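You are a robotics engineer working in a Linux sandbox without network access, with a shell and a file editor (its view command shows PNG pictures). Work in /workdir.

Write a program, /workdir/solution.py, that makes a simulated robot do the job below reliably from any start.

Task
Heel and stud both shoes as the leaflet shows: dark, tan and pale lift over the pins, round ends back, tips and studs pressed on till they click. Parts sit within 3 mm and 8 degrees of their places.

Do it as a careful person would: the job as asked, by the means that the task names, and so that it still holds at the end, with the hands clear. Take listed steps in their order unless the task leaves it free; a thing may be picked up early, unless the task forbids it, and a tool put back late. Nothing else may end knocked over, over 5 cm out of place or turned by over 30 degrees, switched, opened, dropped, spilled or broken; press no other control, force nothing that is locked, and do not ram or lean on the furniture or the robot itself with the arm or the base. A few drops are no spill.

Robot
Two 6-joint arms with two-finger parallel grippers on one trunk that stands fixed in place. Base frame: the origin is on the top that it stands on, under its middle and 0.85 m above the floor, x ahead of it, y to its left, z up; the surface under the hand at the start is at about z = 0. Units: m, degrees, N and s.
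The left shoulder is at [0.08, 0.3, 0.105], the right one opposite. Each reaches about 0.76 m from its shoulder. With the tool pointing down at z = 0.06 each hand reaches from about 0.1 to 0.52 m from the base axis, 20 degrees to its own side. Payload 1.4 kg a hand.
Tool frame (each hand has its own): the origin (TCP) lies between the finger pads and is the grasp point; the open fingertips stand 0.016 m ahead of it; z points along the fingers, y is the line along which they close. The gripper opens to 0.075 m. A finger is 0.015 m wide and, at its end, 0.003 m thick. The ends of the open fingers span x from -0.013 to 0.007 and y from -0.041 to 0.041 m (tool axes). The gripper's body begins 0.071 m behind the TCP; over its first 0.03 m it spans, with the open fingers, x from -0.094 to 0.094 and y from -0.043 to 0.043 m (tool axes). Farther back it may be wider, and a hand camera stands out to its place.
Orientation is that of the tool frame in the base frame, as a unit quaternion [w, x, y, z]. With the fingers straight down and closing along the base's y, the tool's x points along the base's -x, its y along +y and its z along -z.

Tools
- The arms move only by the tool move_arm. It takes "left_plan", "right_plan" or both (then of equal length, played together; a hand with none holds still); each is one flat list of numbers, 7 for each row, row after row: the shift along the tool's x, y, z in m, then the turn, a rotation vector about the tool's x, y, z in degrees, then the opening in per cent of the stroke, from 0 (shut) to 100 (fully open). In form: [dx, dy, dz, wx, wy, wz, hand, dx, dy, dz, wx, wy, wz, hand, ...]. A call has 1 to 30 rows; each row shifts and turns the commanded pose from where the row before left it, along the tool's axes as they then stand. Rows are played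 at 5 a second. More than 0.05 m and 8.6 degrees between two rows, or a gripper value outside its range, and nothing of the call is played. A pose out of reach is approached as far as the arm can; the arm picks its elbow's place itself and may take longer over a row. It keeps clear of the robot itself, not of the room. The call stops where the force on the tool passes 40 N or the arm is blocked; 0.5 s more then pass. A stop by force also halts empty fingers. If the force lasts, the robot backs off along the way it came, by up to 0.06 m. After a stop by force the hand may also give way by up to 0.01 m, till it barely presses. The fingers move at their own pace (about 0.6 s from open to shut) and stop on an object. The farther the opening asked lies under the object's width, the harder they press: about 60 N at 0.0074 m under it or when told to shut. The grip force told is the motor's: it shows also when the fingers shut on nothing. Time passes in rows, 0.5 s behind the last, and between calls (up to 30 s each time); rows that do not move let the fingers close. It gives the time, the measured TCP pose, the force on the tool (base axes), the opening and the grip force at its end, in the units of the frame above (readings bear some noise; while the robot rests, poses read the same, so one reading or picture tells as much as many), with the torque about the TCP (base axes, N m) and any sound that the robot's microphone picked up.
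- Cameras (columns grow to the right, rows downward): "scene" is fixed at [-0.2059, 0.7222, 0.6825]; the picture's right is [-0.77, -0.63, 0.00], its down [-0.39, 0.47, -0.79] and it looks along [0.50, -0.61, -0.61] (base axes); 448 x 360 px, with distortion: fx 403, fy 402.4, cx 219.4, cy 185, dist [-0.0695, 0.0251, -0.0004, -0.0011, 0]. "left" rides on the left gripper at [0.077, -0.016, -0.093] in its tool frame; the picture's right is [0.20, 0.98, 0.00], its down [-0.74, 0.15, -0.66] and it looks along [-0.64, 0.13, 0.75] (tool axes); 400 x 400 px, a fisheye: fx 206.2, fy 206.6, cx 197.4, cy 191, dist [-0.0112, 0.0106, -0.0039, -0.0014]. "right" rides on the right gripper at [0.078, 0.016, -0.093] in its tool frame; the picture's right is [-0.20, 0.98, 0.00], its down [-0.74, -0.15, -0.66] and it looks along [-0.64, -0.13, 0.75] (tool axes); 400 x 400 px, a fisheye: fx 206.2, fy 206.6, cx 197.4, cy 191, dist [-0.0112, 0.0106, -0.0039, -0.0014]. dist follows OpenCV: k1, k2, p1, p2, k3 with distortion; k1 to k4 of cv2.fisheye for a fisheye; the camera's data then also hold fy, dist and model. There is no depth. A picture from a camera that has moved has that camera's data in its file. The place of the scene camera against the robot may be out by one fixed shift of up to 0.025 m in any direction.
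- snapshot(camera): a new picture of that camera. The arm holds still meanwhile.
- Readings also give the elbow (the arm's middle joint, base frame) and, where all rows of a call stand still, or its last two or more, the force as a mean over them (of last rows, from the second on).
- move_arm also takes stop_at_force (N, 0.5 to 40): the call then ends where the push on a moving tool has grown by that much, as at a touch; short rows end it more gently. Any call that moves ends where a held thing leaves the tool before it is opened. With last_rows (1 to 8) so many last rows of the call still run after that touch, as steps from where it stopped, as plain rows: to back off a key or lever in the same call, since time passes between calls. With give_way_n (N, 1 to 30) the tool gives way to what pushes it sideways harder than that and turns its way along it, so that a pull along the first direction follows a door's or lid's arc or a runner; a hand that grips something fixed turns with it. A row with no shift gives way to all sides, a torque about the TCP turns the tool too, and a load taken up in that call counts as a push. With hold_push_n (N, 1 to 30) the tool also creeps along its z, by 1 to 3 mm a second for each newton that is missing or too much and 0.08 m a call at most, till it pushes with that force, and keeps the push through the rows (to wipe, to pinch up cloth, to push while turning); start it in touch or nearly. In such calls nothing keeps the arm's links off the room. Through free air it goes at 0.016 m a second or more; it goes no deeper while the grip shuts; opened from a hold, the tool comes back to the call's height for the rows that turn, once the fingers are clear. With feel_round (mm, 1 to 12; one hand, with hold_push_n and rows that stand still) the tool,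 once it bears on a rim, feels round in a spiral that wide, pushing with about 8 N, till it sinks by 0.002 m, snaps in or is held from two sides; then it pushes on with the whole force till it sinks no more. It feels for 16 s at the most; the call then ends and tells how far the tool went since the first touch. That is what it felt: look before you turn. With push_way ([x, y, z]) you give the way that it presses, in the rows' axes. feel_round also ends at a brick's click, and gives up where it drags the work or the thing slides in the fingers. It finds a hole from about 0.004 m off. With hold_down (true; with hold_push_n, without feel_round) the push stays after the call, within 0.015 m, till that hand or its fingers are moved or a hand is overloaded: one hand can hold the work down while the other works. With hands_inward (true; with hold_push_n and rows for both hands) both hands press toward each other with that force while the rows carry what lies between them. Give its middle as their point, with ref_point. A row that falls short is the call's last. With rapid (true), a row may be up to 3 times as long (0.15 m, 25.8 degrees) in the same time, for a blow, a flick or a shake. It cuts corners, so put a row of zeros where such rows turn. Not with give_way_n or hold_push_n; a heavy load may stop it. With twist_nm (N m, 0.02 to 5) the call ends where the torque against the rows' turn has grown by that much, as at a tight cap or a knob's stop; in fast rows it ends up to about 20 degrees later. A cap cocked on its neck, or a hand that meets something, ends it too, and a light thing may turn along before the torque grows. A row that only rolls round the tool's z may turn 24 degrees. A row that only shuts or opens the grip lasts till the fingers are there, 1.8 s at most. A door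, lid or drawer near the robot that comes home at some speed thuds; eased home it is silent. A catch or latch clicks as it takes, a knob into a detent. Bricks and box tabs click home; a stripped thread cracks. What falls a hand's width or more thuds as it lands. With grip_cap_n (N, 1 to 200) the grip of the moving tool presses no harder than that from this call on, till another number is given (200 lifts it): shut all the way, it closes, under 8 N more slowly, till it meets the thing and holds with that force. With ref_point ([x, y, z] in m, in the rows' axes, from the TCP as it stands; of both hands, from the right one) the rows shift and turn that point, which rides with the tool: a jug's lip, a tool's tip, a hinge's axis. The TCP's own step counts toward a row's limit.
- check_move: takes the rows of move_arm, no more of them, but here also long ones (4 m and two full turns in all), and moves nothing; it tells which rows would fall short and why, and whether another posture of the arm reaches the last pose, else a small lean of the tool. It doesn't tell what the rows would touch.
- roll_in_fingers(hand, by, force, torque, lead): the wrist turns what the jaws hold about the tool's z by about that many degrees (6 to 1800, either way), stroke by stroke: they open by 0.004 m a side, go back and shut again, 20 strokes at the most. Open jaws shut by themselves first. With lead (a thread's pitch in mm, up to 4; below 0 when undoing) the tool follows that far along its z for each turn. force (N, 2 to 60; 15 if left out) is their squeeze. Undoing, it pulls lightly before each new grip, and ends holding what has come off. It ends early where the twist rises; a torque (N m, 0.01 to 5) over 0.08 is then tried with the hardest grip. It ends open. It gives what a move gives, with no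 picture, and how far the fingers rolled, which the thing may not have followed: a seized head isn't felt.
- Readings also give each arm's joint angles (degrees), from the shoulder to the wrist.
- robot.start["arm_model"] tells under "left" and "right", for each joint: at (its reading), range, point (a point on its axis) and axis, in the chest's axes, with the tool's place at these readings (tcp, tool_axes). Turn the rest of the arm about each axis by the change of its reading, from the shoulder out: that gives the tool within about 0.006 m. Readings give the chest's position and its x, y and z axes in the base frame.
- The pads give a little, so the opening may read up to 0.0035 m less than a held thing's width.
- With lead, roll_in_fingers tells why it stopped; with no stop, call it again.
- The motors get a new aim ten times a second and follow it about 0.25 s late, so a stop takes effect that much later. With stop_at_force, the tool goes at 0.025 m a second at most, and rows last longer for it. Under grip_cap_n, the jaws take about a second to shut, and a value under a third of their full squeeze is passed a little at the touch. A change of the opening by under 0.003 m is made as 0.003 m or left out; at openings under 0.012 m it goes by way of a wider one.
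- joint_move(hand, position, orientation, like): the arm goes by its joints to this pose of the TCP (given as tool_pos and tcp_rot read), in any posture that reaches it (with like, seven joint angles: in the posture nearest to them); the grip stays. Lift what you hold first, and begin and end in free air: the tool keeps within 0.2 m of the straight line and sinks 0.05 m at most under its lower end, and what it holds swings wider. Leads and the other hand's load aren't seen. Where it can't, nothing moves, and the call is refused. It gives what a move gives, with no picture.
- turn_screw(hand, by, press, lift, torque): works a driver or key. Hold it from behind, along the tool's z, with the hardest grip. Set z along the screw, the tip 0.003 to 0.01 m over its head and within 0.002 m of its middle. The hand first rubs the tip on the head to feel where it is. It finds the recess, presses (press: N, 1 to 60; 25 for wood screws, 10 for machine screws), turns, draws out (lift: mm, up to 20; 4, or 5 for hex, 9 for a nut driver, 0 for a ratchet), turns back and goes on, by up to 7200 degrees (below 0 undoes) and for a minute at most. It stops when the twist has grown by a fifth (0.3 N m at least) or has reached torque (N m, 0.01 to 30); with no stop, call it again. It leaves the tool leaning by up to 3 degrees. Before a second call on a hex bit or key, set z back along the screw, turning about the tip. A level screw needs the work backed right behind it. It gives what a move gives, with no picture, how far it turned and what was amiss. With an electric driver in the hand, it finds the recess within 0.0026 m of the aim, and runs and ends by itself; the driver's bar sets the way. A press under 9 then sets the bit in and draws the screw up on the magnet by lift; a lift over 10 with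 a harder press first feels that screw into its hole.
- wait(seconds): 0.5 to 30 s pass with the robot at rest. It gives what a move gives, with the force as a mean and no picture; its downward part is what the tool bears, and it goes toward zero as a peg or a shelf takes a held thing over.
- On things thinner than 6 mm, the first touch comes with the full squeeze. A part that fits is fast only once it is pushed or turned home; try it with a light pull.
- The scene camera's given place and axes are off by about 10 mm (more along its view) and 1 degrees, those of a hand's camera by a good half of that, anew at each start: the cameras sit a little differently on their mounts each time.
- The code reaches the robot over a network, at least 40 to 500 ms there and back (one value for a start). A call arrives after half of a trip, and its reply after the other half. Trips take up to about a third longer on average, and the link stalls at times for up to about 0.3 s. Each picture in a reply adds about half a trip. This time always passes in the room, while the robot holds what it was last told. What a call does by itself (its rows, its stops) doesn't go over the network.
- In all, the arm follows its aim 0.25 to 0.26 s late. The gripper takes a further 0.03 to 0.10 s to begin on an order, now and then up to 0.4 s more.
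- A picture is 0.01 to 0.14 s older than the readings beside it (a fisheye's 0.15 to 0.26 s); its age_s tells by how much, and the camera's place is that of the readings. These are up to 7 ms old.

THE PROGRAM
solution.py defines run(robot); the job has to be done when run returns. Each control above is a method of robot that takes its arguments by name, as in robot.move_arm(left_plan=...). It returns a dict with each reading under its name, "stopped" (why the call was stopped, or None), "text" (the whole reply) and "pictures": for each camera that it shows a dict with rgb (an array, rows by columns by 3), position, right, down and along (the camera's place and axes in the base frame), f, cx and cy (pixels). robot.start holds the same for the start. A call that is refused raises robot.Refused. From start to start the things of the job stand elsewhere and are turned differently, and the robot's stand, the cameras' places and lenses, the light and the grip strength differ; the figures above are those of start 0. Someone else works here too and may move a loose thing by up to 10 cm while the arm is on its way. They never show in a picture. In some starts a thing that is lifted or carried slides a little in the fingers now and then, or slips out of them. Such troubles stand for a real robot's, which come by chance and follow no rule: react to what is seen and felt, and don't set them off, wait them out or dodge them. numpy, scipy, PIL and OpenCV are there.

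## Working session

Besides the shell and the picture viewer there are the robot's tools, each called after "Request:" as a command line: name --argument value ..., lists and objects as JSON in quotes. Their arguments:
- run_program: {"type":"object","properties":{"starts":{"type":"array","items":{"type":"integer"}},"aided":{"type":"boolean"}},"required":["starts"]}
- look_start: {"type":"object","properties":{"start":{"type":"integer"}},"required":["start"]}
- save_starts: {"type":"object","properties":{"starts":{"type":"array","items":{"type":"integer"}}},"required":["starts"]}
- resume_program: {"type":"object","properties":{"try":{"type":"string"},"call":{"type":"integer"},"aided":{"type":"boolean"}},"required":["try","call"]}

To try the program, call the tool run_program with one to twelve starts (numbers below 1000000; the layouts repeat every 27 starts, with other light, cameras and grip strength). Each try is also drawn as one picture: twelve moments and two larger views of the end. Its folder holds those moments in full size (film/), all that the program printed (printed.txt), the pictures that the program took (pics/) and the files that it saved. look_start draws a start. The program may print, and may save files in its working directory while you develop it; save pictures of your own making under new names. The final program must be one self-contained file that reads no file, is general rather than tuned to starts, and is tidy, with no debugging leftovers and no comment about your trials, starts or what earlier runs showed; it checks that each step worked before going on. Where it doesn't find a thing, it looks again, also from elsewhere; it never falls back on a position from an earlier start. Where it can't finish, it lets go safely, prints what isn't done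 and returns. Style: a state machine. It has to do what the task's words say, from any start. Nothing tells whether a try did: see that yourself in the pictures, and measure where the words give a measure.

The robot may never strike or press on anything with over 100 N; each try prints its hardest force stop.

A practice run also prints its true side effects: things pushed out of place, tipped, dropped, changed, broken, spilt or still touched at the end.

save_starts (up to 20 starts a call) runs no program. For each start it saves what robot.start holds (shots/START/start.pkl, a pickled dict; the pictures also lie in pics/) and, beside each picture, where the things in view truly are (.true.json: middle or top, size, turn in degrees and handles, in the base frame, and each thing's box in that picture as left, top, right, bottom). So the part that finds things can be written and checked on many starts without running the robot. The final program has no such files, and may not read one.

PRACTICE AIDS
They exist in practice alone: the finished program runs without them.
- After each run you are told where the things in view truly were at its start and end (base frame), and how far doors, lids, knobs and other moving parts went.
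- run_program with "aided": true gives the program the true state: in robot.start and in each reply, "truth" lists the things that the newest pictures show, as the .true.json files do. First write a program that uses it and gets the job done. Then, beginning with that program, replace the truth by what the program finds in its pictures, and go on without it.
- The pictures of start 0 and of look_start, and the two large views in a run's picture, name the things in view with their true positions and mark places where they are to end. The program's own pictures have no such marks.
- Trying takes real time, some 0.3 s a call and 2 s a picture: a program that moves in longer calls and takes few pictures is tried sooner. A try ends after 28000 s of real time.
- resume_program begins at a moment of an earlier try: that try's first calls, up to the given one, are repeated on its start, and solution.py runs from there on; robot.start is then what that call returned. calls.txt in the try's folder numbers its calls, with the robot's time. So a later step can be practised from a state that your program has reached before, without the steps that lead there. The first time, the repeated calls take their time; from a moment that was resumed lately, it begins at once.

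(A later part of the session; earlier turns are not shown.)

```bash
cd /workdir && cat src/i_bench.py
```

```text
# ---------------------------------------------------------------------------- what is in an arm's way

class Part:
    """A loose part and what is known about it."""

    def __init__(self, shape, T):
        self.shape, self.T = shape, T
        self.seen, self.plain = 1, True
        self.failures, self.bad_grips = 0, []
        self.outline, self.evidence = None, 0

    @property
    def middle(self):
        return apply(self.T, self.shape.middle)

    @property
    def on_shoe(self):
        return self.T[2, 3] > 80

    def overlaps(self, other):
        return length((self.middle - other.middle)[:2]) < self.shape.radius

    def distance(self, points):
        if self.shape is STUD:
            return length(points - self.middle) - 11
        return box_distance(apply(inv(self.T), points), self.shape.low - 5 * UP, self.shape.high + 5 * UP)


class Ground:
    """Map of heights, from colours: bare wood, pale boards, what lies on those, and other things.

    Other things count as low at their rims and as tall farther in; so does what has not been seen.
    The leaflet, ahead on the left, leans back.  The green eyelet press is known by its build:
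    PRESS holds its base, table, ram, head, column and lever as boxes, from the base's near corner.
    """
    PITCH = 2
    TOPS, SLOPES = np.array([[8, 0], [18, 0], [40, 0], [900, 0], [900, 0.45]]).T[..., None]
    PRESS = np.array([[0, -120, -20, 238, 0, 21], [16, -112, 0, 116, -8, 43], [53, -72, 0, 77, -48, 215],
                      [42, -85, 106, 238, -35, 174], [148, -87, 0, 225, -33, 205], [75, -78, 170, 170, -42, 255],
                      [-10, -78, 222, 75, -42, 315], [-125, -80, 280, -10, -40, 395]])

    def __init__(self, open_corners):
        self.points = level_grid(np.arange(-100, 760, self.PITCH), np.arange(-760, 760, self.PITCH), 8)
        size = self.points.shape[:2]
        self.warmth, self.weight, self.green = np.zeros(size), np.zeros(size), np.zeros(size, bool)
        self.footprints = np.zeros(size, np.uint8)
        self.corners = list(open_corners)
        self.open = self.within(self.corners, 45)
        self.rebuild([])

    def cells(self, points):
        cells = np.round((np.asarray(points)[..., :2] - self.points[0, 0, :2]) / self.PITCH).astype(int)
        return np.clip(cells, 0, np.array(self.points.shape[:2]) - 1)

    def within(self, corners, margin):
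        mask = np.zeros(self.points.shape[:2], np.uint8)
        cv2.fillConvexPoly(mask, cv2.convexHull(self.cells(corners)[:, ::-1].astype(np.int32)), 1)
        return self.PITCH * depth_in(mask == 0) <= margin

    def excuse(self, T, box, margin):
        """Leave a box at pose T, whose form is known, and its shadow out of the map."""
        self.footprints |= self.within(apply(T, list(product(*box.T))), margin)

    def add(self, view):
        colour, seen = view.at(self.points)
        red, green, blue = np.moveaxis(colour, -1, 0)
        warmth = (red - blue) / (green + 1)
        steepness = unit(view.pose[:3, 3] - self.points)[..., 2]
        plain = seen & (steepness > 0.45) & (green > 0.45 * view.light) & (red > 0.92 * green) & (warmth < 0.8)
        self.weight += plain * steepness ** 10
        self.warmth += plain * steepness ** 10 * warmth
        self.green |= seen & (steepness > 0.45) & (green > 1.35 * red) & (green > 0.2 * view.light)

    def find_press(self):
        """The corner of the press's base that points to the robot's middle, or None."""
        green = morph(self.green & (self.weight == 0) & (self.points[..., 1] < -350), cv2.MORPH_OPEN, 3)
        if green.sum() > 600:
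            groups = cv2.connectedComponents(morph(green, cv2.MORPH_DILATE, 15).view(np.uint8))[1] * green
            x, y, _ = self.points[groups == np.bincount(groups[green]).argmax()].T
            edge = np.percentile(y, 97)
            corner = np.sort(x[y > edge - 40])[5]
            return np.array([corner, np.sort(y[x < corner + 120])[-12], 0])

    def board(self, warmth, near):
        """Masks of the pale patches with a sharp rim, and of the rectangle round the largest group of them."""
        values, split = warmth[near], 0.33
        for _ in range(5):
            if (values < split).any() and (values > split).any():
                split = (np.percentile(values[values < split], 30) + np.median(values[values > split])) / 2
        patches = cv2.connectedComponents(morph(near & (warmth < split), cv2.MORPH_OPEN, 5).view(np.uint8))[1]
        pale = np.zeros_like(near)
        for patch in sorted((patches == k + 1 for k in range(patches.max())), key=lambda patch: -patch.sum()):
            rim, level = morph(patch, cv2.MORPH_DILATE, 9) & near & (warmth > split), np.median(warmth[patch])
            if (patch.sum() > 120 and rim.any() and np.median(warmth[rim]) > level + 0.13
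                    and abs(level - np.median(warmth[pale if pale.any() else patch])) < 0.05):
                pale |= patch
        if not pale.any():
            return pale, pale
        groups = cv2.connectedComponents(morph(pale, cv2.MORPH_DILATE, 25).view(np.uint8))[1] * pale
        members = self.points[groups == np.bincount(groups[pale]).argmax(), :2]
        return pale, self.within(cv2.boxPoints(cv2.minAreaRect(members.astype(np.float32))), 0)

    def rebuild(self, parts):
        for part in parts:
            radius = int((part.shape.radius + 6) / self.PITCH)
            cv2.circle(self.footprints, self.cells(part.middle)[::-1].tolist(), radius, 1, -1)
        self.corners += [part.middle[:2] for part in parts if part.seen > 1]
        plain, footprints = self.weight > 0, self.footprints > 0
        warmth = self.warmth / (self.weight + 1e-9)
        pale, board = self.board(warmth, self.within(self.corners, 45) & (self.weight > 0.02))
        level = np.median(warmth[pale]) if pale.any() else 0.15
        cold, wood = plain & (warmth < level + 0.1), morph(plain & (warmth > level + 0.06), cv2.MORPH_OPEN, 5)
        groups = cv2.connectedComponents(wood.view(np.uint8))[1]
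        other = ~(board | wood & np.isin(groups, groups[self.open]))
        self.press = self.find_press()
        if self.press is not None:
            other &= ~self.within(self.press[:2] + [[-5, 5], [245, 5], [245, -140], [-5, -140]], 6)
        tall = (self.PITCH * depth_in(other) > 22) & ~self.open & ~footprints
        x, y = self.points[..., 0], self.points[..., 1]
        leaflet = tall & (x > 420) & (y > 60) & (y < 520)
        other = morph(other & ~footprints, cv2.MORPH_OPEN, 9)
        raised = morph(board & ~cold & ~footprints, cv2.MORPH_OPEN, 7)
        self.fields = self.PITCH * np.array([depth_in(~solid) - depth_in(solid)
                                             for solid in (board, raised, other, tall & ~leaflet, leaflet)])

    def beside(self, points):
        """Level distances of points from the solids of each height."""
        cells = self.cells(points)
        return self.fields[:, cells[..., 0], cells[..., 1]]

    def distance(self, points, floor):
        """Distance of points from the table and from all that is higher than `floor` for each."""
        z = points[:, 2]
        beside = self.beside(points) + self.SLOPES * np.maximum(z - 40, 0)
        above = z - self.TOPS
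        distance = np.hypot(np.maximum(beside, 0), np.maximum(above, 0)) + np.minimum(np.maximum(beside, above), 0)
        distance = np.minimum(np.where(self.TOPS > floor, distance, 99).min(0), np.where(floor < 0, z, 99))
        return np.minimum(distance, self.from_press(points))

    def from_press(self, points):
        if self.press is None:
            return np.full(len(points), 999.0)
        return box_distance(points[:, None] - self.press, self.PRESS[:, :3], self.PRESS[:, 3:]).min(1)


class Bench:
    """The table as one arm knows it, and that arm's ways over it."""
    PLATE = np.array([[20, 208, -20], [104, 392, 10]])

    def __init__(self, arm, jack):
        self.arm, self.jack = arm, jack
        self.parts, self.bumps, self.to_jack = [], [], None
        self.ground = Ground([corner[:2] * [1, side] for corner in (arm.chain.base, arm.tool[:3, 3]) for side in (1, -1)])

    def mark_known(self):
        belief = self.arm.belief
        self.ground.excuse(belief.thing(Belief.JACK), Jack.BASE, 28)
        self.ground.excuse(belief.stand(), self.PLATE * [1, self.arm.chain.sign, 1], 15)

    def strike(self, part):
        """Take a part off the list, and with it any entry for the same place."""
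        self.parts = [other for other in self.parts if not part.overlaps(other)]

    def enter(self, part):
        self.strike(part)
        self.parts.append(part)

    def distance(self, points, but=None):
        """Distance of points from the robot's stand, the jack and the parts but one."""
        folded = apply(inv(self.arm.belief.stand()), points)
        folded[..., 1] = np.abs(folded[..., 1])
        distances = [column_distance(folded, [-30, 0], 40, 900), column_distance(folded, [60, 300], 45, 150),
                     box_distance(folded, *self.PLATE)]
        if self.to_jack is None:
            distances.append(box_distance(points, [60, -180, 0], [480, 220, 150]))
        else:
            distances.append(self.jack.distance(apply(self.to_jack, points)))
        return np.min(distances + [part.distance(points) for part in self.parts if part is not but], 0)

    def gaps(self, q, opening, but=None, load=(), floor=-1):
        """Room left round each ball of the hand and its load.  Fingertips may touch what is under `floor`."""
        chain, belief = self.arm.chain, self.arm.belief
        centres, radii = Hand.balls(opening, chain.sign)
        centres, radii = np.vstack([centres, *load]), np.r_[radii, np.full(len(load), 4)]
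        T, joints, _ = chain.links(q + belief.x[Belief.OFFSET])
        motor = joints[4] + 55 * unit((joints[3] - joints[1]) * [1, 1, 0]) - 10 * UP
        points = apply(belief.stand(), np.vstack([apply(T, centres), joints[3:5], motor, 0.7 * joints[3] + 0.3 * joints[2]]))
        floors = np.r_[np.where(centres[:, 2] > -10, floor, -1), -1, -1, -1, -1]
        gaps = np.minimum(self.distance(points, but), self.ground.distance(points, floors)) - np.r_[radii, 45, 45, 40, 40]
        spans = length((apply(T, [[-44, 0, -80], chain.camera[:3, 3]]) - chain.base)[:, :2])
        bumps = [4 * (np.abs(q - bump)[:4].max() - 5) for bump in self.bumps]
        return np.r_[gaps, (spans - [143, 90]) / 2, bumps]

    def cost(self, T, opening, but=None, floor=-1, load=()):
        """How bad a tool pose is: infinite out of reach, large where the hand comes near things."""
        q = self.arm.belief.joints(T)
        margin = self.arm.chain.margin(q)
        if margin < 1:
            return np.inf
        lack = np.maximum(-self.gaps(q, opening, but, load, floor), 0)
        strain = 2 * max(7 - margin, 0) + 40 * max(3 - margin, 0) ** 2 + (q[5] / 60) ** 2
        return lack.max() ** 2 + lack.sum() / 4 + strain

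    def spots(self, part):
        """A few places, well apart, with flat and free ground for a part and room for the hand."""
        room = part.shape.radius + 14
        points = self.ground.points[::5, ::5].reshape(-1, 3)
        offset = points - self.arm.chain.base
        points = points[(abs(length(offset[:, :2]) - 275) < 85) & (offset[:, 0] > 90)]
        board, *higher = self.ground.beside(points)
        points[:, 2] = 8 * (board < 0)
        things = [self.distance(points + height * UP, part) for height in (8, 70, 120)]
        free = np.min([abs(board), *higher, *things, self.ground.from_press(points)], 0)
        rank = (length(points - part.middle) / 20 + 5 * np.maximum(room - free, 0) - np.minimum(free, 2.5 * room) / 3
                + np.maximum(np.abs(points[:, 1]) - 330, 0) / 5 + np.maximum(110 - things[2], 0) / 5)
        spots = []
        for k in np.argsort(rank)[:600]:
            if len(spots) < 5 and free[k] > 0.62 * room and all(length(points[k] - other) > 70 for other in spots):
                spots.append(points[k])
        return spots

    def way_up(self, T, height, aside):
        """Joint angles that lead from a pose up to a height, and this far toward the middle of the arm's side."""
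        toward = unit((self.arm.chain.base + 200 * X - T[:3, 3]) * [1, 1, 0])
        step = aside * toward + max(height - T[2, 3], 0) * UP
        return self.arm.line(shifted(T, step), 30, T) if length(step) > 3 else []

    def travel(self, T, grip=None, load=()):
        """Go to T: up, across at the lowest height that is clear, and down."""
        arm = self.arm
        goal = arm.belief.joints(T)
        if arm.chain.margin(goal) < -8:
            raise Stopped('out of reach')
        goal, opening = np.clip(goal, Chain.LOW + 1.5, Chain.HIGH - 1.5), max(arm.opening, grip or 0)

        def lack(path):
            return np.array([max(10 - self.gaps(q, opening, load=load).min(), 0) for q in path])

        routes, at_ends = [], lack([arm.q, goal]).max()
        for aside, height in product((0, 70), (0, 50, 75, 105, 140, 175, 200, 225, 250)):
            rise = [arm.q, *self.way_up(arm.tool, height, aside)]
            fall = [goal, *self.way_up(T, height, aside)][::-1]
            across = arm.ramp([rise[-1], fall[0]])
            middle, ends = lack(np.linspace(rise[-1], fall[0], 2 * len(across) + 1)), lack(rise + fall)
            clear = not middle.any() and ends.max() < at_ends + 1
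            routes.append((0 if clear else middle @ middle + ends @ ends + height / 10,
                           max(*middle, *ends), rise + across + fall[1:]))
            if clear:
                break
        _, worst, path = min(routes, key=lambda route: route[0])
        if worst > max(at_ends, 10) + 5:
            raise Stopped('no clear way')
        try:
            arm.follow(path[1:-1] + [goal + 0.3 * (path[-2] - goal), goal], grip)
        except Stopped as stop:
            self.bumps += [arm.q] * stop.struck
            raise
        arm.anchor()
        if np.abs(arm.q - goal).max() > 6:
            arm.aim = arm.q.copy()
            raise Stopped('fell short')
```

```bash
cd /workdir && cat src/j_work.py
```

```text
# ---------------------------------------------------------------------------- handling the parts

class Work:
    """What an arm does with its parts.  `held` is the pose in the tool's frame of the part in its fingers."""
    REGRIP, HARD = 30, 400

    def __init__(self, bench):
        self.bench, self.arm, self.jack, self.belief = bench, bench.arm, bench.jack, bench.arm.belief
        self.sign = self.arm.chain.sign
        self.part = self.held = self.tracked = self.shape = self.place = None
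        self.levels = {14}

    def pose(self, p, heading, lean):
        """A tool pose given for the left arm, mirrored for the right one."""
        return tool_pose(np.multiply(p, [1, self.sign, 1]), heading * self.sign, lean)

    def prepare(self, shape, place):
        self.shape, self.place = shape, place

    @property
    def target(self):
        """The pose in the room that the next part is to have."""
        return self.belief.thing(Belief.JACK) @ self.place

    def sight(self, slot, shape, view, share):
        """Fit a shape where it is expected, and learn from the fit if it is a good one."""
        arm = self.arm
        fit = Sighting(view, shape, *self.belief.expect(slot, arm.q, arm.way))
        good = fit.share > share and fit.count >= 12 and fit.surprise < 6
        if good:
            self.belief.learn(slot, arm.q, arm.way, fit.Z, fit.information, fit.pull)
            view.pose = arm.camera
        return good

    def mask_load(self, view):
        if self.held is not None:
            view.free &= ~view.cover(apply(inv(self.belief.mount()) @ self.held, self.shape.corners), 4)

    def see_jack(self, view):
        self.mask_load(view)
        for _ in range(2):
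            if self.sight(Belief.JACK, self.jack, view, 0.55):
                self.bench.to_jack = inv(self.belief.thing(Belief.JACK))
                return True
            self.belief.loosen(Belief.DRIFT, 3 * Belief.WANDER)
        return False

    def find_jack(self, view):
        self.mask_load(view)
        guess = pose(p=[255, 30, 0])
        for T in placings(view, self.jack, [moved(guess, [0, 0, 0, 0, 0, yaw]) for yaw in range(-20, 21, 4)],
                          square(108, 4), 3.0)[:4]:
            self.belief.place(Belief.JACK, T, [15, 15, 0.1, 0.05, 0.05, 4])
            if self.sight(Belief.JACK, self.jack, view, 0.65):
                self.bench.to_jack = inv(self.belief.thing(Belief.JACK))
                return True
        return False

    def is_loose(self, part, view):
        """Whether a part can lie where a picture shows it, and is not one of those that are fitted."""
        at, eye = apply(self.bench.to_jack, [part.middle, view.pose[:3, 3]])
        if any(length(np.cross(apply(T, shape.middle) - eye, unit(at - eye))) < 0.4 * shape.radius + 7
               for shape, T in self.jack.fitted if shape is part.shape):
            return False
        if part.on_shoe:
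            return self.jack.distance(at, False) < part.shape.radius + 5
        return not self.jack.hides(at[None], eye, 20)[0]

    def loose_parts(self, view):
        return [part for level in self.levels for part in self.detect(TopView(view, level)) if self.is_loose(part, view)]

    def find(self, part, view):
        """Correct a part's pose by a picture.  False if it is not there."""
        return self.locate(part, view) and (not part.on_shoe or self.is_loose(part, view))

    def take_stock(self, view):
        """Bring the list of loose parts up to date with a picture."""
        bench, eye = self.bench, view.pose[:3, 3]
        missed = [part for part in bench.parts if part.shape in self.SHAPES]
        for new in self.loose_parts(view):
            if any(new.overlaps(other) for other in bench.parts if other not in missed):
                continue
            apart = [length(np.cross(old.middle - eye, unit(new.middle - eye))) + 99 * (old.shape is not new.shape)
                     for old in missed]
            if min(apart, default=99) < 0.4 * new.shape.radius + 10:
                old = missed.pop(int(np.argmin(apart)))
                old.seen, old.plain = min(old.seen + 1, 3), old.plain or new.plain
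                self.merge(old, new, view)
            else:
                bench.parts.append(new)
        for part in missed:
            around = part.middle + (part.shape.radius + 8) * CIRCLE
            if any(part.overlaps(other) for other in bench.parts if other not in missed):
                part.seen = 0
            elif view.at(around)[1].all() and unit(eye - part.middle)[2] > 0.7:
                part.seen -= 1
        bench.parts = [part for part in bench.parts if part.seen > 0]

    def track(self, part):
        """Let the filter follow this part."""
        if part is self.tracked and length(self.belief.thing(Belief.PART)[:3, 3] - part.T[:3, 3]) < 3:
            self.belief.loosen(Belief.PART, [1, 1, 0.5, 1, 1, 1])
        else:
            self.belief.place(Belief.PART, part.T, [5, 5, 5, 3, 3, 4])
        self.tracked = part

    def settle(self, part):
        """Use what is known of the height at which a part rests."""

    @staticmethod
    def leeway(part):
        """How far above their aim the fingers may stop and still get a good grip."""
        return 2.5 if part.shape is STUD and part.T[2, 2] > 0.5 else 4.5

    def lay(self, part, settled):
        """List the part that the fingers have just let go."""
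        part.T, part.seen, part.bad_grips, self.held = settled, 3, [], None
        self.bench.enter(part)

    def grip_cost(self, part, grip):
        T, held = self.grip_pose(part, grip)
        opening, floor = self.opening(part.shape, held), self.bottom(part.shape, part.T) + 6
        cost = self.bench.cost(T, opening, part, floor)
        if cost < np.inf:
            cost += 3 * self.bench.cost(shifted(T, 50 * UP), opening, part)
        likeness = [abs(wrapped(grip[0] - bad[0])) / 2 + abs(grip[1] - bad[1]) for bad in part.bad_grips]
        return cost + sum(max(25 - gap, 0) for gap in likeness)

    def plan(self, part, thorough=True):
        """Yield the grips of a part with what each costs till the part can be fitted, the cheapest first."""
        grips, onward = dict(self.grips(part)), {}
        helds = {grip: self.grip_pose(part, grip)[1] for grip in grips}
        queue = sorted((extra + self.REGRIP * (not self.ready(helds[grip])), 0, grip) for grip, extra in grips.items())
        while queue and queue[0][0] < self.HARD:
            cost, stage, grip = heapq.heappop(queue)
            held = helds[grip]
            if stage == 0:
                heapq.heappush(queue, (cost + self.grip_cost(part, grip), 1, grip))
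            elif stage == 1 and not self.ready(held):
                key = tuple(np.round(self.grip_key(held)))
                if key not in onward:
                    ways = self.ways_down(part, held) if thorough else [(self.stages(held) * self.REGRIP,)]
                    onward[key] = ways[0][0] if ways else np.inf
                heapq.heappush(queue, (cost + onward[key], 2, grip))
            else:
                yield cost, grip

    def ways_down(self, part, held):
        """Cost, tool pose and resulting pose for each way to lay a held part down, the best first."""
        ways, opening = [], self.opening(part.shape, held)
        rim = apply(held, part.shape.rim[::5])
        for spot in self.bench.spots(part):
            radial = bearing(spot - self.arm.chain.base)
            for released, settled, grips, extra in self.lay_downs(part.shape, held, spot, radial):
                T = released @ inv(held)
                cost = extra + self.bench.cost(T, opening, part, spot[2] + 6, rim) + length(spot - part.middle) / 40
                if cost < self.HARD:
                    retakes = (self.grip_pose(Part(part.shape, settled), grip)[0] for grip in grips)
                    cost += min(self.bench.cost(retake, opening, part, spot[2] + 6) for retake in retakes)
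                    ways.append((cost, T, settled))
        return sorted((way for way in ways if way[0] < self.HARD), key=lambda way: way[0])

    def load(self):
        return [] if self.held is None else apply(self.held, self.shape.corners[::6])

    def grips_part(self):
        """Whether the fingers stand as far apart as the held part is wide."""
        return self.least_width() - 6 < self.arm.opening < self.width(self.shape, self.held) + 4

    @staticmethod
    def width(shape, held):
        return np.ptp(apply(held, shape.corners)[:, 1])

    def opening(self, shape, held):
        return min(self.width(shape, held) + 17, Hand.STROKE)

    @staticmethod
    def bottom(shape, T):
        points = np.vstack([shape.corners, STEM_END]) if shape is STUD else shape.corners
        return apply(T, points)[:, 2].min()

    def check(self):
        """Look at the held part and the shoes.  False if the part is gone or has turned too far to be fitted."""
        view = self.arm.look()
        if not self.measure(view):
            return False
        self.see_jack(view)
        return self.ready(self.held, 5)

    def servo(self, aim, near_enough):
        """Bring the held part to aim(), a pose in the room, looking after each move."""
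        for _ in range(4):
            self.arm.steer(aim() @ inv(self.held), 4)
            if not self.check():
                return False
            if near_enough(difference(self.arm.tool @ self.held, aim())):
                break
        return True


class HeelWork(Work):
    """The lifts and tips: gripped lengthwise, and slid onto the pins from the arm's own side."""
    SHAPES, SQUEEZE, MISS = HEELS, 30, (1.6, 1.6)

    @staticmethod
    def detect(top):
        return [Part(shape, T) for shape, T in top.heels()]

    @staticmethod
    def merge(old, new, view):
        if length(new.middle - view.pose[:3, 3]) < 280 or length(new.middle - old.middle) > 12:
            old.T = new.T

    def locate(self, part, view):
        if not self.sight(Belief.PART, part.shape, view, 0.6):
            return False
        part.T = self.belief.thing(Belief.PART)
        return part.shape in (heel_kinds(view, part.T) or HEELS)

    @staticmethod
    def grips(part):
        """Headings and leans of the hand, each with a cost.  Skew grips serve to get a part out of a corner."""
        leans = (20, 0), (27, 3), (10, 4), (0, 12), (-12, 20), (-22, 28), (-31, 36)
        return [((heading + skew, lean), extra + (40 + abs(skew)) * (skew != 0))
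                for heading, skew, (lean, extra) in product((-90, 0, 90, 180), range(-30, 31, 15), leans)]

    @staticmethod
    def grip_pose(part, grip):
        """The tool's pose for a grip, and the part's pose in the tool's frame."""
        (heading, lean), shape, T = grip, part.shape, part.T
        if angle(T[:3, 2], UP) < 5:
            T = pose(rot(UP * bearing(T[:3, 0])), T[:3, 3])
        pinch = Hand.pinch(lean, 2.4 if shape is TIP else 3.3)
        held = inv(tool_pose(shape.middle if abs(wrapped(2 * heading)) > 90 else 6 * X, heading, lean, pinch))
        across = apply(held, shape.corners)[:, 1]
        held[1, 3] -= (across.min() + across.max()) / 2
        return T @ inv(held), held

    def ready(self, held, slack=0):
        return self.sign * held[1, 0] > 0.98 and 2 - slack < np.arcsin(-held[0, 2]) / RAD < 32 + slack

    def least_width(self):
        return np.ptp(self.shape.corners[:, :2], axis=0).min()

    @staticmethod
    def grip_key(held):
        return np.r_[2 * held[1, :2], 5 * held[0, 2]]

    @staticmethod
    def stages(held):
        return 0.3

    def lay_downs(self, shape, held, spot, radial):
        for yaw in radial + 90 * self.sign + np.arange(-90, 91, 15):
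            T = pose(rot(UP * yaw), spot + UP * shape.height / 2 - rot(UP * yaw) @ shape.middle)
            yield T, T, [(-90 * self.sign, 20)], 0

    def measure(self, view):
        """Find the held part in a picture: first where it was, then as if it had slid."""
        to_camera = inv(self.belief.mount())
        turn = np.kron(np.eye(2), to_camera[:3, :3])
        fits = []
        for spread in ([0.6, 0.4, 0.6, 0.5, 1.2, 0.5], [4, 1, 4, 2, 8, 2]):
            covariance = turn @ np.diag(np.square(spread)) @ turn.T
            fits.append(Sighting(view, self.shape, to_camera @ self.held, covariance))
        fit = max(fits, key=lambda fit: fit.share + 0.1 * fit.holes + 0.08 * (fit is fits[0]))
        if fit.share > 0.6:
            self.held = inv(to_camera) @ fit.Z
        return self.grips_part()

    @property
    def on_pins(self):
        """How far above its place the part stands when it rests on the pins' ends."""
        return Jack.PIN_TOP + self.shape.height / 2 - self.place[2, 3]

    @property
    def above(self):
        return (self.arm.tool @ self.held - self.target)[2, 3]

    def hover(self, height, miss=(0, 0)):
        return shifted(self.target, [miss[1], miss[0], self.on_pins + height])

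    def thread(self, miss):
        """Lower the part onto the pins, aiming off by `miss`.  True if it went on."""
        arm, tip = self.arm, self.shape is TIP
        if not self.servo(lambda: self.hover(4, miss),
                          lambda off: length(off[:2]) < 0.9 and abs(off[2]) < 2.5 and length(off[3:]) < 2.5):
            return False
        arm.rise(self.on_pins - self.above - (6 if tip else 9), 2.5)
        if self.above > self.on_pins - (2 if tip else 5.5):
            arm.wobble(self.held[:3, 3], 3.5, 2)
        if not tip:
            if self.above > self.on_pins - 4.5:
                return False
            arm.rise(-self.above - 3, 6)
            if self.above > 2:
                arm.wobble(self.held[:3, 3], 6, 1.5)
        if not self.check():
            return False
        off = difference(arm.tool @ self.held, self.target)
        return length(off[:2]) < 3.2 and off[2] < (3 if tip else 5) and length(off[3:]) < 8

    def in_place(self, view):
        fit = Sighting(view, self.shape, *in_camera(view, self.target, [1.5, 1.5, 2, 2, 2, 3]))
        off = difference(view.pose @ fit.Z, self.target)
        return self.shape in heel_kinds(view, view.pose @ fit.Z) and length(off[:3]) < 4 and length(off[3:]) < 8

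    def tap_pose(self):
        return apply(self.target, self.shape.middle + UP * self.shape.height / 2), -90 * self.sign, 12

    def shoe_views(self):
        """Tool poses that show the next place and what lies near it, and the height at which that would lie."""
        return [tool_pose(self.target[:3, 3] * [1, 1, 0] + 195 * UP, -90 * self.sign, 25)], Jack.PIN_TOP + 3


class StudWork(Work):
    """The studs: gripped by the head at a slant, and dragged over the sole till the stem drops into its hole.

    A stud rests on its stem, on stem and rim, on its side or on its head: RESTS are those tilts.
    """
    SHAPES, SQUEEZE, MISS, SLANT = (STUD,), 55, (2.5, 5), 35
    RESTS = np.array([0, 42, 90, 180])
    LEANS = {0: 35, 42: -7, 90: -15, 180: -30}
    TILTS = np.arccos(-Outline.AXES[:, 2]) / RAD
    ODDNESS = np.minimum(np.abs(TILTS[:, None] - RESTS) / 1.5 + [0, 2, 2, 2], 9).min(1)
    least_lean = 28

    def prepare(self, shape, place):
        """Also find the least lean of the hand with which the arm reaches this hole."""
        super().prepare(shape, place)
        hole, ahead = self.mouth()
        postures = ((lean, self.belief.joints(tool_pose(hole + 5 * UP, bearing(ahead), lean, Hand.pinch(35, 3))))
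                    for lean in range(28, 42))
        self.least_lean = next((lean for lean, q in postures if q is not None and q[2] > 36), 42)

    def detect(self, top):
        parts = []
        for outline in top.studs():
            parts.append(Part(STUD, pose(p=outline.centre)))
            parts[-1].plain = outline.agreed >= 29
            self.project(parts[-1], outline)
        return parts

    def merge(self, old, new, view):
        if new.outline.toward[2] > 0.7 and old is not self.tracked:
            self.project(old, new.outline)

    def orient(self, part, outline):
        """Add an outline to what is known of where a stud's stem points, and give the weights of the axes."""
        trust = np.interp(outline.toward[2], [0.3, 0.7], [4, 18]) * np.clip((outline.agreed - 12) / 20, 0.1, 1)
        news = trust * np.tanh((outline.cost - outline.cost.min()) / trust)
        part.outline, part.evidence = outline, np.minimum(part.evidence - np.min(part.evidence), 14) + news
        weights = Outline.weights(self.ODDNESS + part.evidence)
        stem = unit(weights @ Outline.AXES)
        tilt = angle(stem, -UP)
        rest = self.RESTS[np.abs(self.RESTS - tilt).argmin()]
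        part.T = stud_pose(part.middle, self.tilted(rest if abs(rest - tilt) < 14 else tilt, bearing(stem)))
        return weights

    def project(self, part, outline):
        """Put a stud where its line of sight meets the height at which it rests."""
        centre = self.orient(part, outline) @ outline.centres
        ground = Jack.SOLE if part.on_shoe else 8 * (self.bench.ground.beside(centre)[0] < 0)
        height = part.T[2, 3] - self.bottom(STUD, part.T) + ground
        part.T[:3, 3] = centre + outline.toward * (height - centre[2]) / outline.toward[2]

    @staticmethod
    def tilted(tilt, heading):
        return compass(heading) * np.sin(tilt * RAD) - UP * np.cos(tilt * RAD)

    def lay(self, part, settled):
        turned = np.arccos(np.clip(Outline.AXES @ -settled[:3, 2], -1, 1)) / RAD
        part.evidence = (turned / 12) ** 2 * self.square(self.held)
        super().lay(part, settled)

    def locate(self, part, view):
        arm, outline = self.arm, Outline(view, view.pose, part.middle, 7)
        if outline.agreed < 15:
            return False
        centre, information = outline.information(self.orient(part, outline), True)
        seen, turn = inv(view.pose) @ pose(p=centre), view.pose[:3, :3]
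        information = turn.T @ information @ turn
        expected, covariance = self.belief.expect(Belief.PART, arm.q, arm.way)
        gap = (seen - expected)[:3, 3]
        moved_off = gap @ np.linalg.solve(covariance[:3, :3] + np.linalg.inv(information), gap) > 16
        self.belief.loosen(Belief.PART, np.r_[np.full(3, 6 if moved_off else 0.15), 0, 0, 0])
        self.belief.learn(Belief.PART, arm.q, arm.way, seen, np.pad(information, (0, 3)))
        part.T[:3, 3] = self.belief.thing(Belief.PART)[:3, 3]
        return True

    def settle(self, part):
        """Use that a stud lies on the table, on the rack's plate, in one of the rack's holes or on a sole."""
        on_plate = np.clip(-self.bench.ground.beside(part.middle)[0] / 10, -1, 1)
        heights = part.T[2, 3] - self.bottom(STUD, part.T) + Jack.SOLE * part.on_shoe + np.array([0, 8, 12, 6])
        self.belief.rest(heights, [0.7, 0.7, 0.7, 8], np.array([5, 5, 10, 6]) + on_plate * np.array([5, -5, -5, 0]))
        part.T[:3, 3] = self.belief.thing(Belief.PART)[:3, 3]

    def grips(self, part):
        """Headings and leans of the hand, each with a cost.  Skew grips serve to get a stud out of a corner."""
        stem = -part.T[:3, 2]
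        tilt = angle(stem, -UP)
        skews = {bearing(stem) + turn: abs(wrapped(2 * turn)) / 2 * np.sin(tilt * RAD) ** 2 for turn in range(0, 360, 12)}
        direct = max(self.SLANT, self.least_lean) - round(tilt)
        leans = {-30, -15, 5, 20, 35, max(direct, -30)}
        return [((heading, lean), (0.6 * skew if skew < 12.5 else 70) + (tilt < 66) * abs(lean - direct) / 4)
                for (heading, skew), lean in product(skews.items(), leans)]

    def grip_pose(self, part, grip):
        """The tool's pose for a grip, and the stud's pose in the tool's frame once the fingers have squared it."""
        heading, lean = grip
        depth = np.interp(angle(part.T[:3, 2], UP), [45, 90], [2.9, 5])
        T = tool_pose(part.middle, heading, lean, Hand.pinch(lean, depth))
        held = inv(T) @ part.T
        return T, stud_pose(held[:3, 3], unit(-held[:3, 2] * [1, not self.square(held), 1]))

    @staticmethod
    def square(held):
        """Whether the stem is about square to the line along which the fingers close."""
        return abs(held[1, 2]) < 0.35

    def least_width(self):
        return 18 if self.square(self.held) else 10

    @staticmethod
    def slant(held):
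        """The angle from the fingers to the stem, toward the camera."""
        return np.arctan2(-held[0, 2], -held[2, 2]) / RAD

    def ready(self, held, slack=0):
        return self.square(held) and self.least_lean - 5 - slack < self.slant(held) < 46 + slack

    def grip_key(self, held):
        return [self.slant(held) / 10]

    def stages(self, held):
        return 1.3 * (abs(self.slant(held)) > 95) + 0.3

    @staticmethod
    def width(shape, held):
        return 18 + 2 * abs(held[1, 2])

    def lay_downs(self, shape, held, spot, radial):
        slant = self.slant(held)
        for tilt, slack, extra in ((0, 4, 5), (42, 16, 0), (90, 24, 1.2 * self.REGRIP), (180, 20, 2.4 * self.REGRIP)):
            for side in (1, -1):
                ideal = wrapped(slant - side * tilt)
                lean = np.clip(ideal, -20, 38)
                if abs(lean - ideal) > slack or side < 0 and tilt % 180 == 0:
                    continue
                for heading in radial + np.arange(-100, 101, 25):
                    released = tool_pose(spot, heading, lean, held[:3, 3]) @ held
                    released = shifted(released, UP * (spot[2] - self.bottom(shape, released)))
                    onward = radial + np.array([0, 70, -70]) if tilt % 180 == 0 else [heading + 90 - 90 * side]
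                    settled = stud_pose(released[:3, 3], self.tilted(tilt, onward[0] + 180))
                    settled = shifted(settled, UP * (spot[2] - self.bottom(shape, settled)))
                    yield released, settled, [(way, self.LEANS[tilt]) for way in onward], extra + abs(lean - ideal) / 3

    def measure(self, view):
        """Find the held stud in a picture: first where it was, then as if it had slid."""
        if not self.square(self.held):
            return self.grips_part()
        outline, prior = Outline(view, self.belief.mount(), self.held[:3, 3], 2), np.diag([1.2, 0.6, 1.2]) ** 2
        if outline.agreed < 13:
            slid = [Outline(view, self.belief.mount(), self.held[:3, 3] + way * UP, 2) for way in (-10, -7, -4, 4)]
            slid = max(slid, key=lambda other: other.agreed)
            if slid.agreed > max(outline.agreed + 2, 10) and length(slid.plane @ (slid.centre - self.held[:3, 3])) > 3:
                outline, prior = slid, np.diag([4, 0.6, 4]) ** 2
        if outline.agreed >= 9:
            turned = np.arccos(np.clip(Outline.AXES @ -self.held[:3, 2], -1, 1)) / RAD
            weights = Outline.weights(outline.cost + np.minimum((turned / 4) ** 2, 4 + turned / 4) + 99 * (turned > 35)
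                                      + (Outline.AXES[:, 1] / 0.06) ** 2)
            centre, information = outline.information(weights, False)
            before = np.clip(self.held[:3, 3], [-20, -0.7, -20], [20, 0.7, 20])
            centre = before + np.linalg.solve(information + np.linalg.inv(prior), information @ (centre - before))
            self.held = stud_pose(centre, unit((weights @ Outline.AXES) * [1, 0, 1]))
        return self.grips_part()

    def mouth(self):
        """The mouth of the hole, and the level direction from the arm toward it."""
        hole = apply(self.target, -5 * UP)
        return hole, unit((hole - self.arm.chain.base) * [1, 1, 0])

    def hover(self, height, miss=(0, 0)):
        hole, ahead = self.mouth()
        end = hole + (5 + miss[1]) * ahead + miss[0] * np.cross(UP, ahead) + height * UP
        return tool_pose(end, bearing(ahead), min(self.slant(self.held) + 15, 52), apply(self.held, STEM_END)) @ self.held

    def thread(self, miss):
        """Drag the tilted stem back over its hole and stand it up.  True if it went in."""
        arm, ahead = self.arm, self.mouth()[1]
        side = np.cross(UP, ahead)
        if not self.servo(lambda: self.hover(7, miss),
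                          lambda off: abs(off[:3] @ side) < 1.2 and abs(off[:3] @ ahead) < 2.5 and abs(off[2]) < 5):
            return False
        end, slant = apply(self.held, STEM_END), self.slant(self.held)
        arm.rise(self.mouth()[0][2] - apply(arm.tool, end)[2] - 5, 2.5)
        T, aims = arm.chain.fk(arm.q), []
        for k in range(13):
            force = -3.5 * UP - 2 * min(1, k / 4) * ahead + 1.5 * np.cos(90 * k * RAD) * side
            aims.append(arm.pushing(arm.chain.ik(shifted(T, -k * ahead), True), end, force))
        arm.play(aims)
        T, aims = arm.chain.fk(arm.q), []
        swing = angle(arm.tool[:3, 2], -UP) - max(slant + 2, self.least_lean - 2)
        for k in range(14):
            R = rot(side * swing * np.clip((k - 2) / 10, 0, 1)) @ T[:3, :3]
            force = -6 * UP + (k < 13) * (2 * compass(60 * k) - ahead)
            aims.append(arm.pushing(arm.chain.ik(pose(R, apply(T, end) - R @ end), True), end, force))
        arm.play(aims)
        for again in (True, False):
            if not self.check():
                return False
            off = apply(arm.tool @ self.held, STEM_END) - self.mouth()[0]
            if off[2] < -2.5 and abs(off @ side) < 2.5 and abs(off @ ahead) < 4.5:
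                return True
            if not again or length(off[:2]) > 3:
                return False
            arm.wobble(end, 4, 3)

    def in_place(self, view):
        centre = self.target[:3, 3]
        outline = Outline(view, view.pose, centre, 4)
        if outline.agreed < 12:
            return False
        weights = Outline.weights(outline.cost + (self.TILTS / 6) ** 2)
        return length(np.cross(weights @ outline.centres - centre, outline.toward)) < 3

    def tap_pose(self):
        return apply(self.target, 4.5 * UP), bearing(self.mouth()[1]), max(33, self.least_lean + 2)

    def shoe_views(self):
        spans = np.sign(self.place[1, 3]) * np.array([Jack.SPAN, -Jack.SPAN])
        middles = apply(self.belief.thing(Belief.JACK), [[45, span, 210] for span in spans])
        return [tool_pose(p, bearing(p - self.arm.chain.base), 45) for p in middles], Jack.SOLE + 9
```

```bash
cd /workdir && cat src/k_job.py
```

```text
# ---------------------------------------------------------------------------- the job

class Job:
    """The state machine.  Each state is a method that returns the next one."""
    JACK_VIEWS = [([250, 120, 215], -60, 35), ([215, 170, 188], -100, 27), ([205, 70, 212], -15, 34),
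                  ([300, 150, 215], -70, 35), ([180, 120, 215], -50, 30)]
    TABLE_VIEWS = [([385, 290, 140], 0, 3), ([290, 300, 145], 50, 3), ([230, 370, 145], 18, 2),
                   ([230, 215, 145], -26, 2), ([190, 410, 125], -20, -3), ([190, 240, 125], 18, -1),
                   ([270, 260, 125], -86, 3), ([400, 230, 165], -40, 10), ([390, 440, 145], 23, 12),
                   ([270, 470, 130], 64, -1), ([170, 470, 145], 57, 3)]
    PARKING = ([300, 320, 150], 0, 15)
    MISSES = np.array([(0, 0), (0, 0), (0, 0), (1, 0), (-1, 0), (0, 1), (0, -1)])
    MOST_TRIES, MOST_STOPS, MOST_TIME = 30, 10, 3600

    def __init__(self, robot):
        self.jack = Jack()
        self.todo = self.jack.places()
        self.benches = {side: Bench(Arm(robot, side), self.jack) for side in ('left', 'right')}
        self.side, self.work = 'left', HeelWork(self.benches['left'])
        self.grip, self.doubts = None, []
        self.struck, self.unsure = False, True
        self.tries = self.searches = self.misses = self.taps = self.clicks = self.stops = 0

    @property
    def arm(self):
        return self.work.arm

    @property
    def bench(self):
        return self.work.bench

    @property
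    def shape(self):
        return self.todo[0][0]

    @property
    def fast(self):
        """Whether the part at the next place has clicked, or needs no click."""
        return self.arm.clicks > self.clicks or self.shape not in (TIP, STUD)

    def run(self):
        state = self.calibrate
        while state:
            try:
                state = state()
            except (Stopped, self.arm.robot.Refused) as stop:
                self.struck = isinstance(stop, Stopped) and stop.struck
                self.stops += 1 if self.struck else 0.4
                spare = self.MOST_STOPS + 5 - self.stops
                state = self.recover if spare > 2 else self.finish if spare > 0 else None
        self.report()

    def calibrate(self):
        """Find the jack, and with it how the arm and its camera differ from their readings."""
        if not self.sight_jack():
            return self.finish
        return self.survey if self.work.held is None else self.route

    def sight_jack(self):
        work, arm, good = self.work, self.arm, 0
        if self.bench.to_jack is None:
            work.sight(None, Fingers(arm.opening), arm.look(), 0.5)
        else:
            arm.belief.doubt()
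        for view_pose in 2 * self.JACK_VIEWS:
            self.bench.travel(work.pose(*view_pose), load=work.load())
            view = arm.look()
            if good and work.see_jack(view):
                good += 1
            elif good < 2 and work.find_jack(view):
                good = 1
            else:
                continue
            self.bench.ground.add(view)
            if good == 3:
                break
        self.unsure = good < 2
        if not self.unsure:
            self.bench.mark_known()
        return not self.unsure

    def survey(self):
        """Map the arm's side of the table and list the loose parts there."""
        self.work.part = None
        for view_pose in self.TABLE_VIEWS[3::-1]:
            self.take_stock(self.work.pose(*view_pose))
        return self.choose

    def inspect(self):
        """A part has got away: see whether it is in its place after all, or lies on the shoes."""
        work = self.work
        if not self.sight_jack():
            return self.finish
        poses, level = work.shoe_views()
        work.levels.add(level)
        for T in poses:
            self.bench.travel(T, Hand.STROKE)
            view = self.arm.look()
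            work.see_jack(view)
            if T is poses[0] and work.in_place(view):
                return self.judge(True)
            work.take_stock(view)
        return self.judge(False) if self.arm.clicks > self.clicks else self.survey

    def take_stock(self, T):
        """List what shows from a pose, or from as near to it as there is room."""
        poses = [shifted(T, [0, self.work.sign * out, up])
                 for out, up in ((0, 0), (15, 0), (30, 5), (45, 10), (60, 10), (0, 20), (-30, 10))]
        lacks = [np.inf if q is None else max(10 - self.bench.gaps(q, Hand.STROKE).min(), 0)
                 for q in map(self.arm.belief.joints, poses)]
        if min(lacks) > 12:
            return
        self.bench.travel(poses[np.argmin(lacks)], Hand.STROKE)
        view = self.arm.look()
        self.bench.ground.add(view)
        self.bench.ground.rebuild(self.bench.parts)
        self.work.take_stock(view)
        self.bench.ground.rebuild(self.bench.parts)

    def search(self):
        """No part for the next place is known: look from elsewhere, and at last with the other arm."""
        views = self.TABLE_VIEWS + self.JACK_VIEWS
        rounds, view = divmod(self.searches, len(views) + 1)
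        self.searches += 1
        if view < len(views):
            self.take_stock(self.work.pose(*views[view]))
        elif rounds < 2:
            self.side = 'left' if self.side == 'right' else 'right'
        else:
            return self.finish
        return self.choose

    def change_over(self):
        """Go on with the other arm, or with the other kind of part."""
        if self.side != self.arm.side:
            self.park()
        self.work = (StudWork if self.shape is STUD else HeelWork)(self.benches[self.side])
        self.clicks, self.unsure = self.arm.clicks, True
        return self.calibrate

    def choose(self):
        """Pick the part for the next place that is easiest to take."""
        work = self.work
        work.part = None
        if self.tries >= self.MOST_TRIES or self.stops >= self.MOST_STOPS or self.arm.clock > self.MOST_TIME:
            return self.finish
        if self.side != self.arm.side or self.shape not in work.SHAPES:
            return self.change_over
        if self.unsure:
            return self.calibrate
        work.prepare(*self.todo[0])
        ranked = []
        for part in self.bench.parts:
            if part.shape is self.shape and part.plain and part.failures < 3 + self.searches / 2:
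                doubt = 40 * part.failures + 60 * (part.seen < 2) - 200 * part.on_shoe
                ranked += [(cost + doubt, part) for cost, _ in islice(work.plan(part, False), 1)]
        if not ranked:
            return self.search
        work.part = min(ranked, key=lambda pair: pair[0])[1]
        return self.reach

    def reach(self):
        """Settle on a grip, go over the part and look whether it is still as known."""
        work, arm, part = self.work, self.arm, self.work.part
        self.grip, self.tries = None, self.tries + 1
        inward = unit((arm.chain.base - part.middle) * [1, 1, 0])
        for _, grip in islice(work.plan(part), 30):
            T, held = work.grip_pose(part, grip)
            if arm.allows([shifted(T, 55 * UP), T, shifted(T, 4 * inward - 6 * UP)]):
                self.grip = grip
                break
        if self.grip is None:
            part.failures += 2
            return self.choose
        self.bench.travel(shifted(T, 55 * UP), work.opening(part.shape, held))
        view = arm.look()
        work.take_stock(view)
        work.track(part)
        if not work.find(part, view):
            return self.forget
        self.bench.enter(part)
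        return self.close_in if self.grip_suits(held) else self.rethink

    def grip_suits(self, planned):
        """Whether the grip still fits the part.  One that keeps looking different is taken as it lies."""
        work, part = self.work, self.work.part
        T, held = work.grip_pose(part, self.grip)
        alike = angle((inv(T) @ part.T)[:3, 2], planned[:3, 2]) < 20 and angle(held[:3, 2], planned[:3, 2]) < 9
        return (alike or part.failures > 3) and work.grip_cost(part, self.grip) < work.HARD

    def rethink(self):
        """The part lies otherwise than was thought."""
        self.work.part.failures += 0.7
        return self.choose

    def forget(self):
        """The part is not where it was: drop it from the list."""
        self.bench.parts = [part for part in self.bench.parts if part is not self.work.part]
        return self.choose

    def close_in(self):
        """Come down on the part in steps, correcting by a picture after each."""
        work, arm, part = self.work, self.arm, self.work.part
        planned = work.grip_pose(part, self.grip)[1]
        for height, pace in ((18, 10), (0, 4), (0, 2), (0, 2), (0, 2)):
            T = shifted(work.grip_pose(part, self.grip)[0], height * UP)
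            arm.steer(T, pace)
            if length((arm.tool - T)[:3, 3]) > 9:
                return self.back_off
            found = work.find(part, arm.look())
            if height and not found:
                return self.forget
            if not self.grip_suits(planned):
                arm.rise(30)
                return self.rethink
            if height:
                work.settle(part)
            off = difference(arm.tool, work.grip_pose(part, self.grip)[0])
            if not height and (not found or -2 < off[2] < 1 and length(off[:2]) < 2):
                break
        slack = min(part.failures / 2, 2)
        near = length(off[:2]) < 3 + slack and -4 < off[2] < work.leeway(part) + slack
        return self.grasp if near else self.back_off

    def back_off(self):
        """This grip does not work: something is in the hand's way, or the fingers shut on nothing."""
        part = self.work.part
        part.failures += 1
        part.bad_grips.append(self.grip)
        self.arm.rise(30)
        return self.choose

    def grasp(self):
        """Shut the fingers, lift the part and check that it came along."""
        work, arm, part = self.work, self.arm, self.work.part
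        held = inv(arm.tool) @ part.T
        work.held = pose(work.grip_pose(part, self.grip)[1][:3, :3], held[:3, 3])
        work.held[1, 3] -= apply(work.held, part.shape.middle)[1]
        work.tracked = None
        arm.fingers(0, grip_cap_n=work.SQUEEZE)
        if not work.grips_part():
            arm.fingers(work.opening(part.shape, work.held))
            work.held, part.evidence = None, 0
            return self.back_off
        self.bench.strike(part)
        self.misses = 0
        arm.rise(30, 8)
        return self.route

    def route(self):
        """Decide, from how the part sits in the fingers, whether it can be fitted so."""
        work = self.work
        if not work.measure(self.arm.look()):
            return self.lose
        if self.stops >= self.MOST_STOPS:
            return self.turn
        if self.unsure:
            return self.calibrate
        return self.carry if work.ready(work.held) else self.turn

    def turn(self):
        """Lay the part down so that the next grip is a better one."""
        work, arm, part = self.work, self.arm, self.work.part
        ways = (way for way in work.ways_down(part, work.held)[:10] if arm.allows([shifted(way[1], 25 * UP), way[1]]))
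        _, T, settled = next(ways, (0, part.T @ inv(work.held), part.T))
        self.bench.travel(shifted(T, 25 * UP), load=work.load())
        if not work.measure(arm.look()):
            return self.lose
        arm.steer(shifted(T, UP * (work.bottom(part.shape, settled) - work.bottom(part.shape, T @ work.held) - 2)), 4)
        settled = shifted(settled, (arm.tool @ work.held - settled)[:3, 3] * [1, 1, 0])
        arm.fingers(work.opening(part.shape, work.held))
        work.lay(part, settled)
        arm.rise(30, 10)
        work.track(part)
        work.locate(part, arm.look())
        return self.choose

    def carry(self):
        work = self.work
        self.bench.travel(work.hover(16) @ inv(work.held), load=work.load())
        self.taps, self.clicks = 0, self.arm.clicks
        return self.fit if work.check() else self.route

    def fit(self):
        """Get the part onto its pins or into its hole, aiming a little differently after a miss."""
        work, arm = self.work, self.arm
        went_on = work.thread(self.MISSES[self.misses % len(self.MISSES)] * work.MISS)
        if not work.grips_part():
            return self.lose
        if went_on or arm.clicks > self.clicks:
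            return self.seat
        self.misses += 1
        arm.rise(max((work.hover(14) - arm.tool @ work.held)[2, 3], 0), 6)
        arm.anchor()
        if not work.measure(arm.look()):
            return self.lose
        if self.misses >= len(self.MISSES) or not work.ready(work.held, 3):
            return self.turn
        return self.calibrate if self.misses == 2 else self.fit

    def seat(self):
        """Press a tip or stud home, and let go."""
        work, arm = self.work, self.arm
        if not self.fast:
            arm.press(work.held[:3, 3], 27)
        arm.fingers(work.width(self.shape, work.held) + 9)
        work.held = None
        arm.rise(25, 8)
        arm.anchor()
        return self.verify

    def verify(self):
        """Check by a picture that the part is in its place, and by its click that it is fast."""
        work, arm = self.work, self.arm
        if length((arm.tool - work.target)[:3, 3]) > 90:
            return self.inspect
        view = arm.look()
        work.see_jack(view)
        return self.judge(True) if work.in_place(view) else self.inspect

    def judge(self, there):
        """The state that follows when the part has been seen in its place, or only been heard."""
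        if not self.fast and self.taps < 3:
            return self.tap
        if not (there and self.fast):
            self.doubts.append(self.name(self.todo[0]))
        return self.advance

    def tap(self):
        """Press on the part with the shut fingertips."""
        work, arm = self.work, self.arm
        self.taps += 1
        top, heading, lean = work.tap_pose()
        at = Hand.CORNERS[0] - X
        arm.steer(tool_pose(top + 16 * UP, heading, lean, at), 10, 0)
        arm.anchor()
        work.see_jack(arm.look())
        arm.steer(tool_pose(work.tap_pose()[0] - 3 * UP, heading, lean, at), 3)
        arm.press(at, 28 + 2 * self.taps)
        arm.rise(28, 8, 30)
        return self.verify

    def advance(self):
        """Go on to the next place: the left arm has the heels, the right one the studs."""
        self.jack.fitted.append(self.todo.pop(0))
        self.tries = self.searches = self.stops = self.taps = 0
        for part in self.bench.parts:
            part.failures /= 2
        self.clicks, self.work.part = self.arm.clicks, None
        if not self.todo:
            return self.finish
        self.side = 'right' if self.shape is STUD else 'left'
        return self.choose

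    def lose(self):
        """The part has left the fingers.  Near its place it may have gone in all the same."""
        work, arm = self.work, self.arm
        opening, work.held = work.width(self.shape, work.held) + 9, None
        arm.fingers(opening)
        arm.rise(20, 8)
        return self.verify

    def recover(self):
        """A move was stopped: get clear, and go on from what the fingers hold."""
        work, arm = self.work, self.arm
        if self.struck:
            self.unsure = True
            arm.retreat(40)
        arm.anchor()
        if work.held is not None:
            return self.route if work.grips_part() else self.lose
        if self.stops >= self.MOST_STOPS or not self.todo:
            return self.finish
        if work.part in self.bench.parts:
            work.part.failures += 1
            work.part.bad_grips += [self.grip] * (self.grip is not None)
        elif work.part is not None:
            return self.verify
        return self.choose

    def finish(self):
        """Set a part that is still held down on what is under it, and take the hand clear."""
        work, arm = self.work, self.arm
        if work.held is not None:
            T, opening = arm.tool @ work.held, work.opening(self.shape, work.held)
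            under = T[:3, 3] - np.outer(np.arange(T[2, 3] - 12), UP)
            room = np.r_[self.bench.distance(under) < 5, True].argmax()
            work.held = None
            with suppress(Stopped):
                arm.rise(-room, 8)
            arm.fingers(opening)
            arm.rise(40)
        self.park()

    def park(self):
        self.bench.travel(self.work.pose(*self.PARKING), Hand.STROKE)

    @staticmethod
    def name(item):
        shape, place = item
        return f"{shape.name} on the {'left' if place[1, 3] > 0 else 'right'} shoe"

    def report(self):
        if self.doubts:
            print('Not confirmed:', ', '.join(self.doubts))
        if self.todo:
            print('Not done:', ', '.join(self.name(item) for item in self.todo))
        if not self.todo and not self.doubts:
            print('Both shoes are heeled and studded.')


def run(robot):
    Job(robot).run()
```

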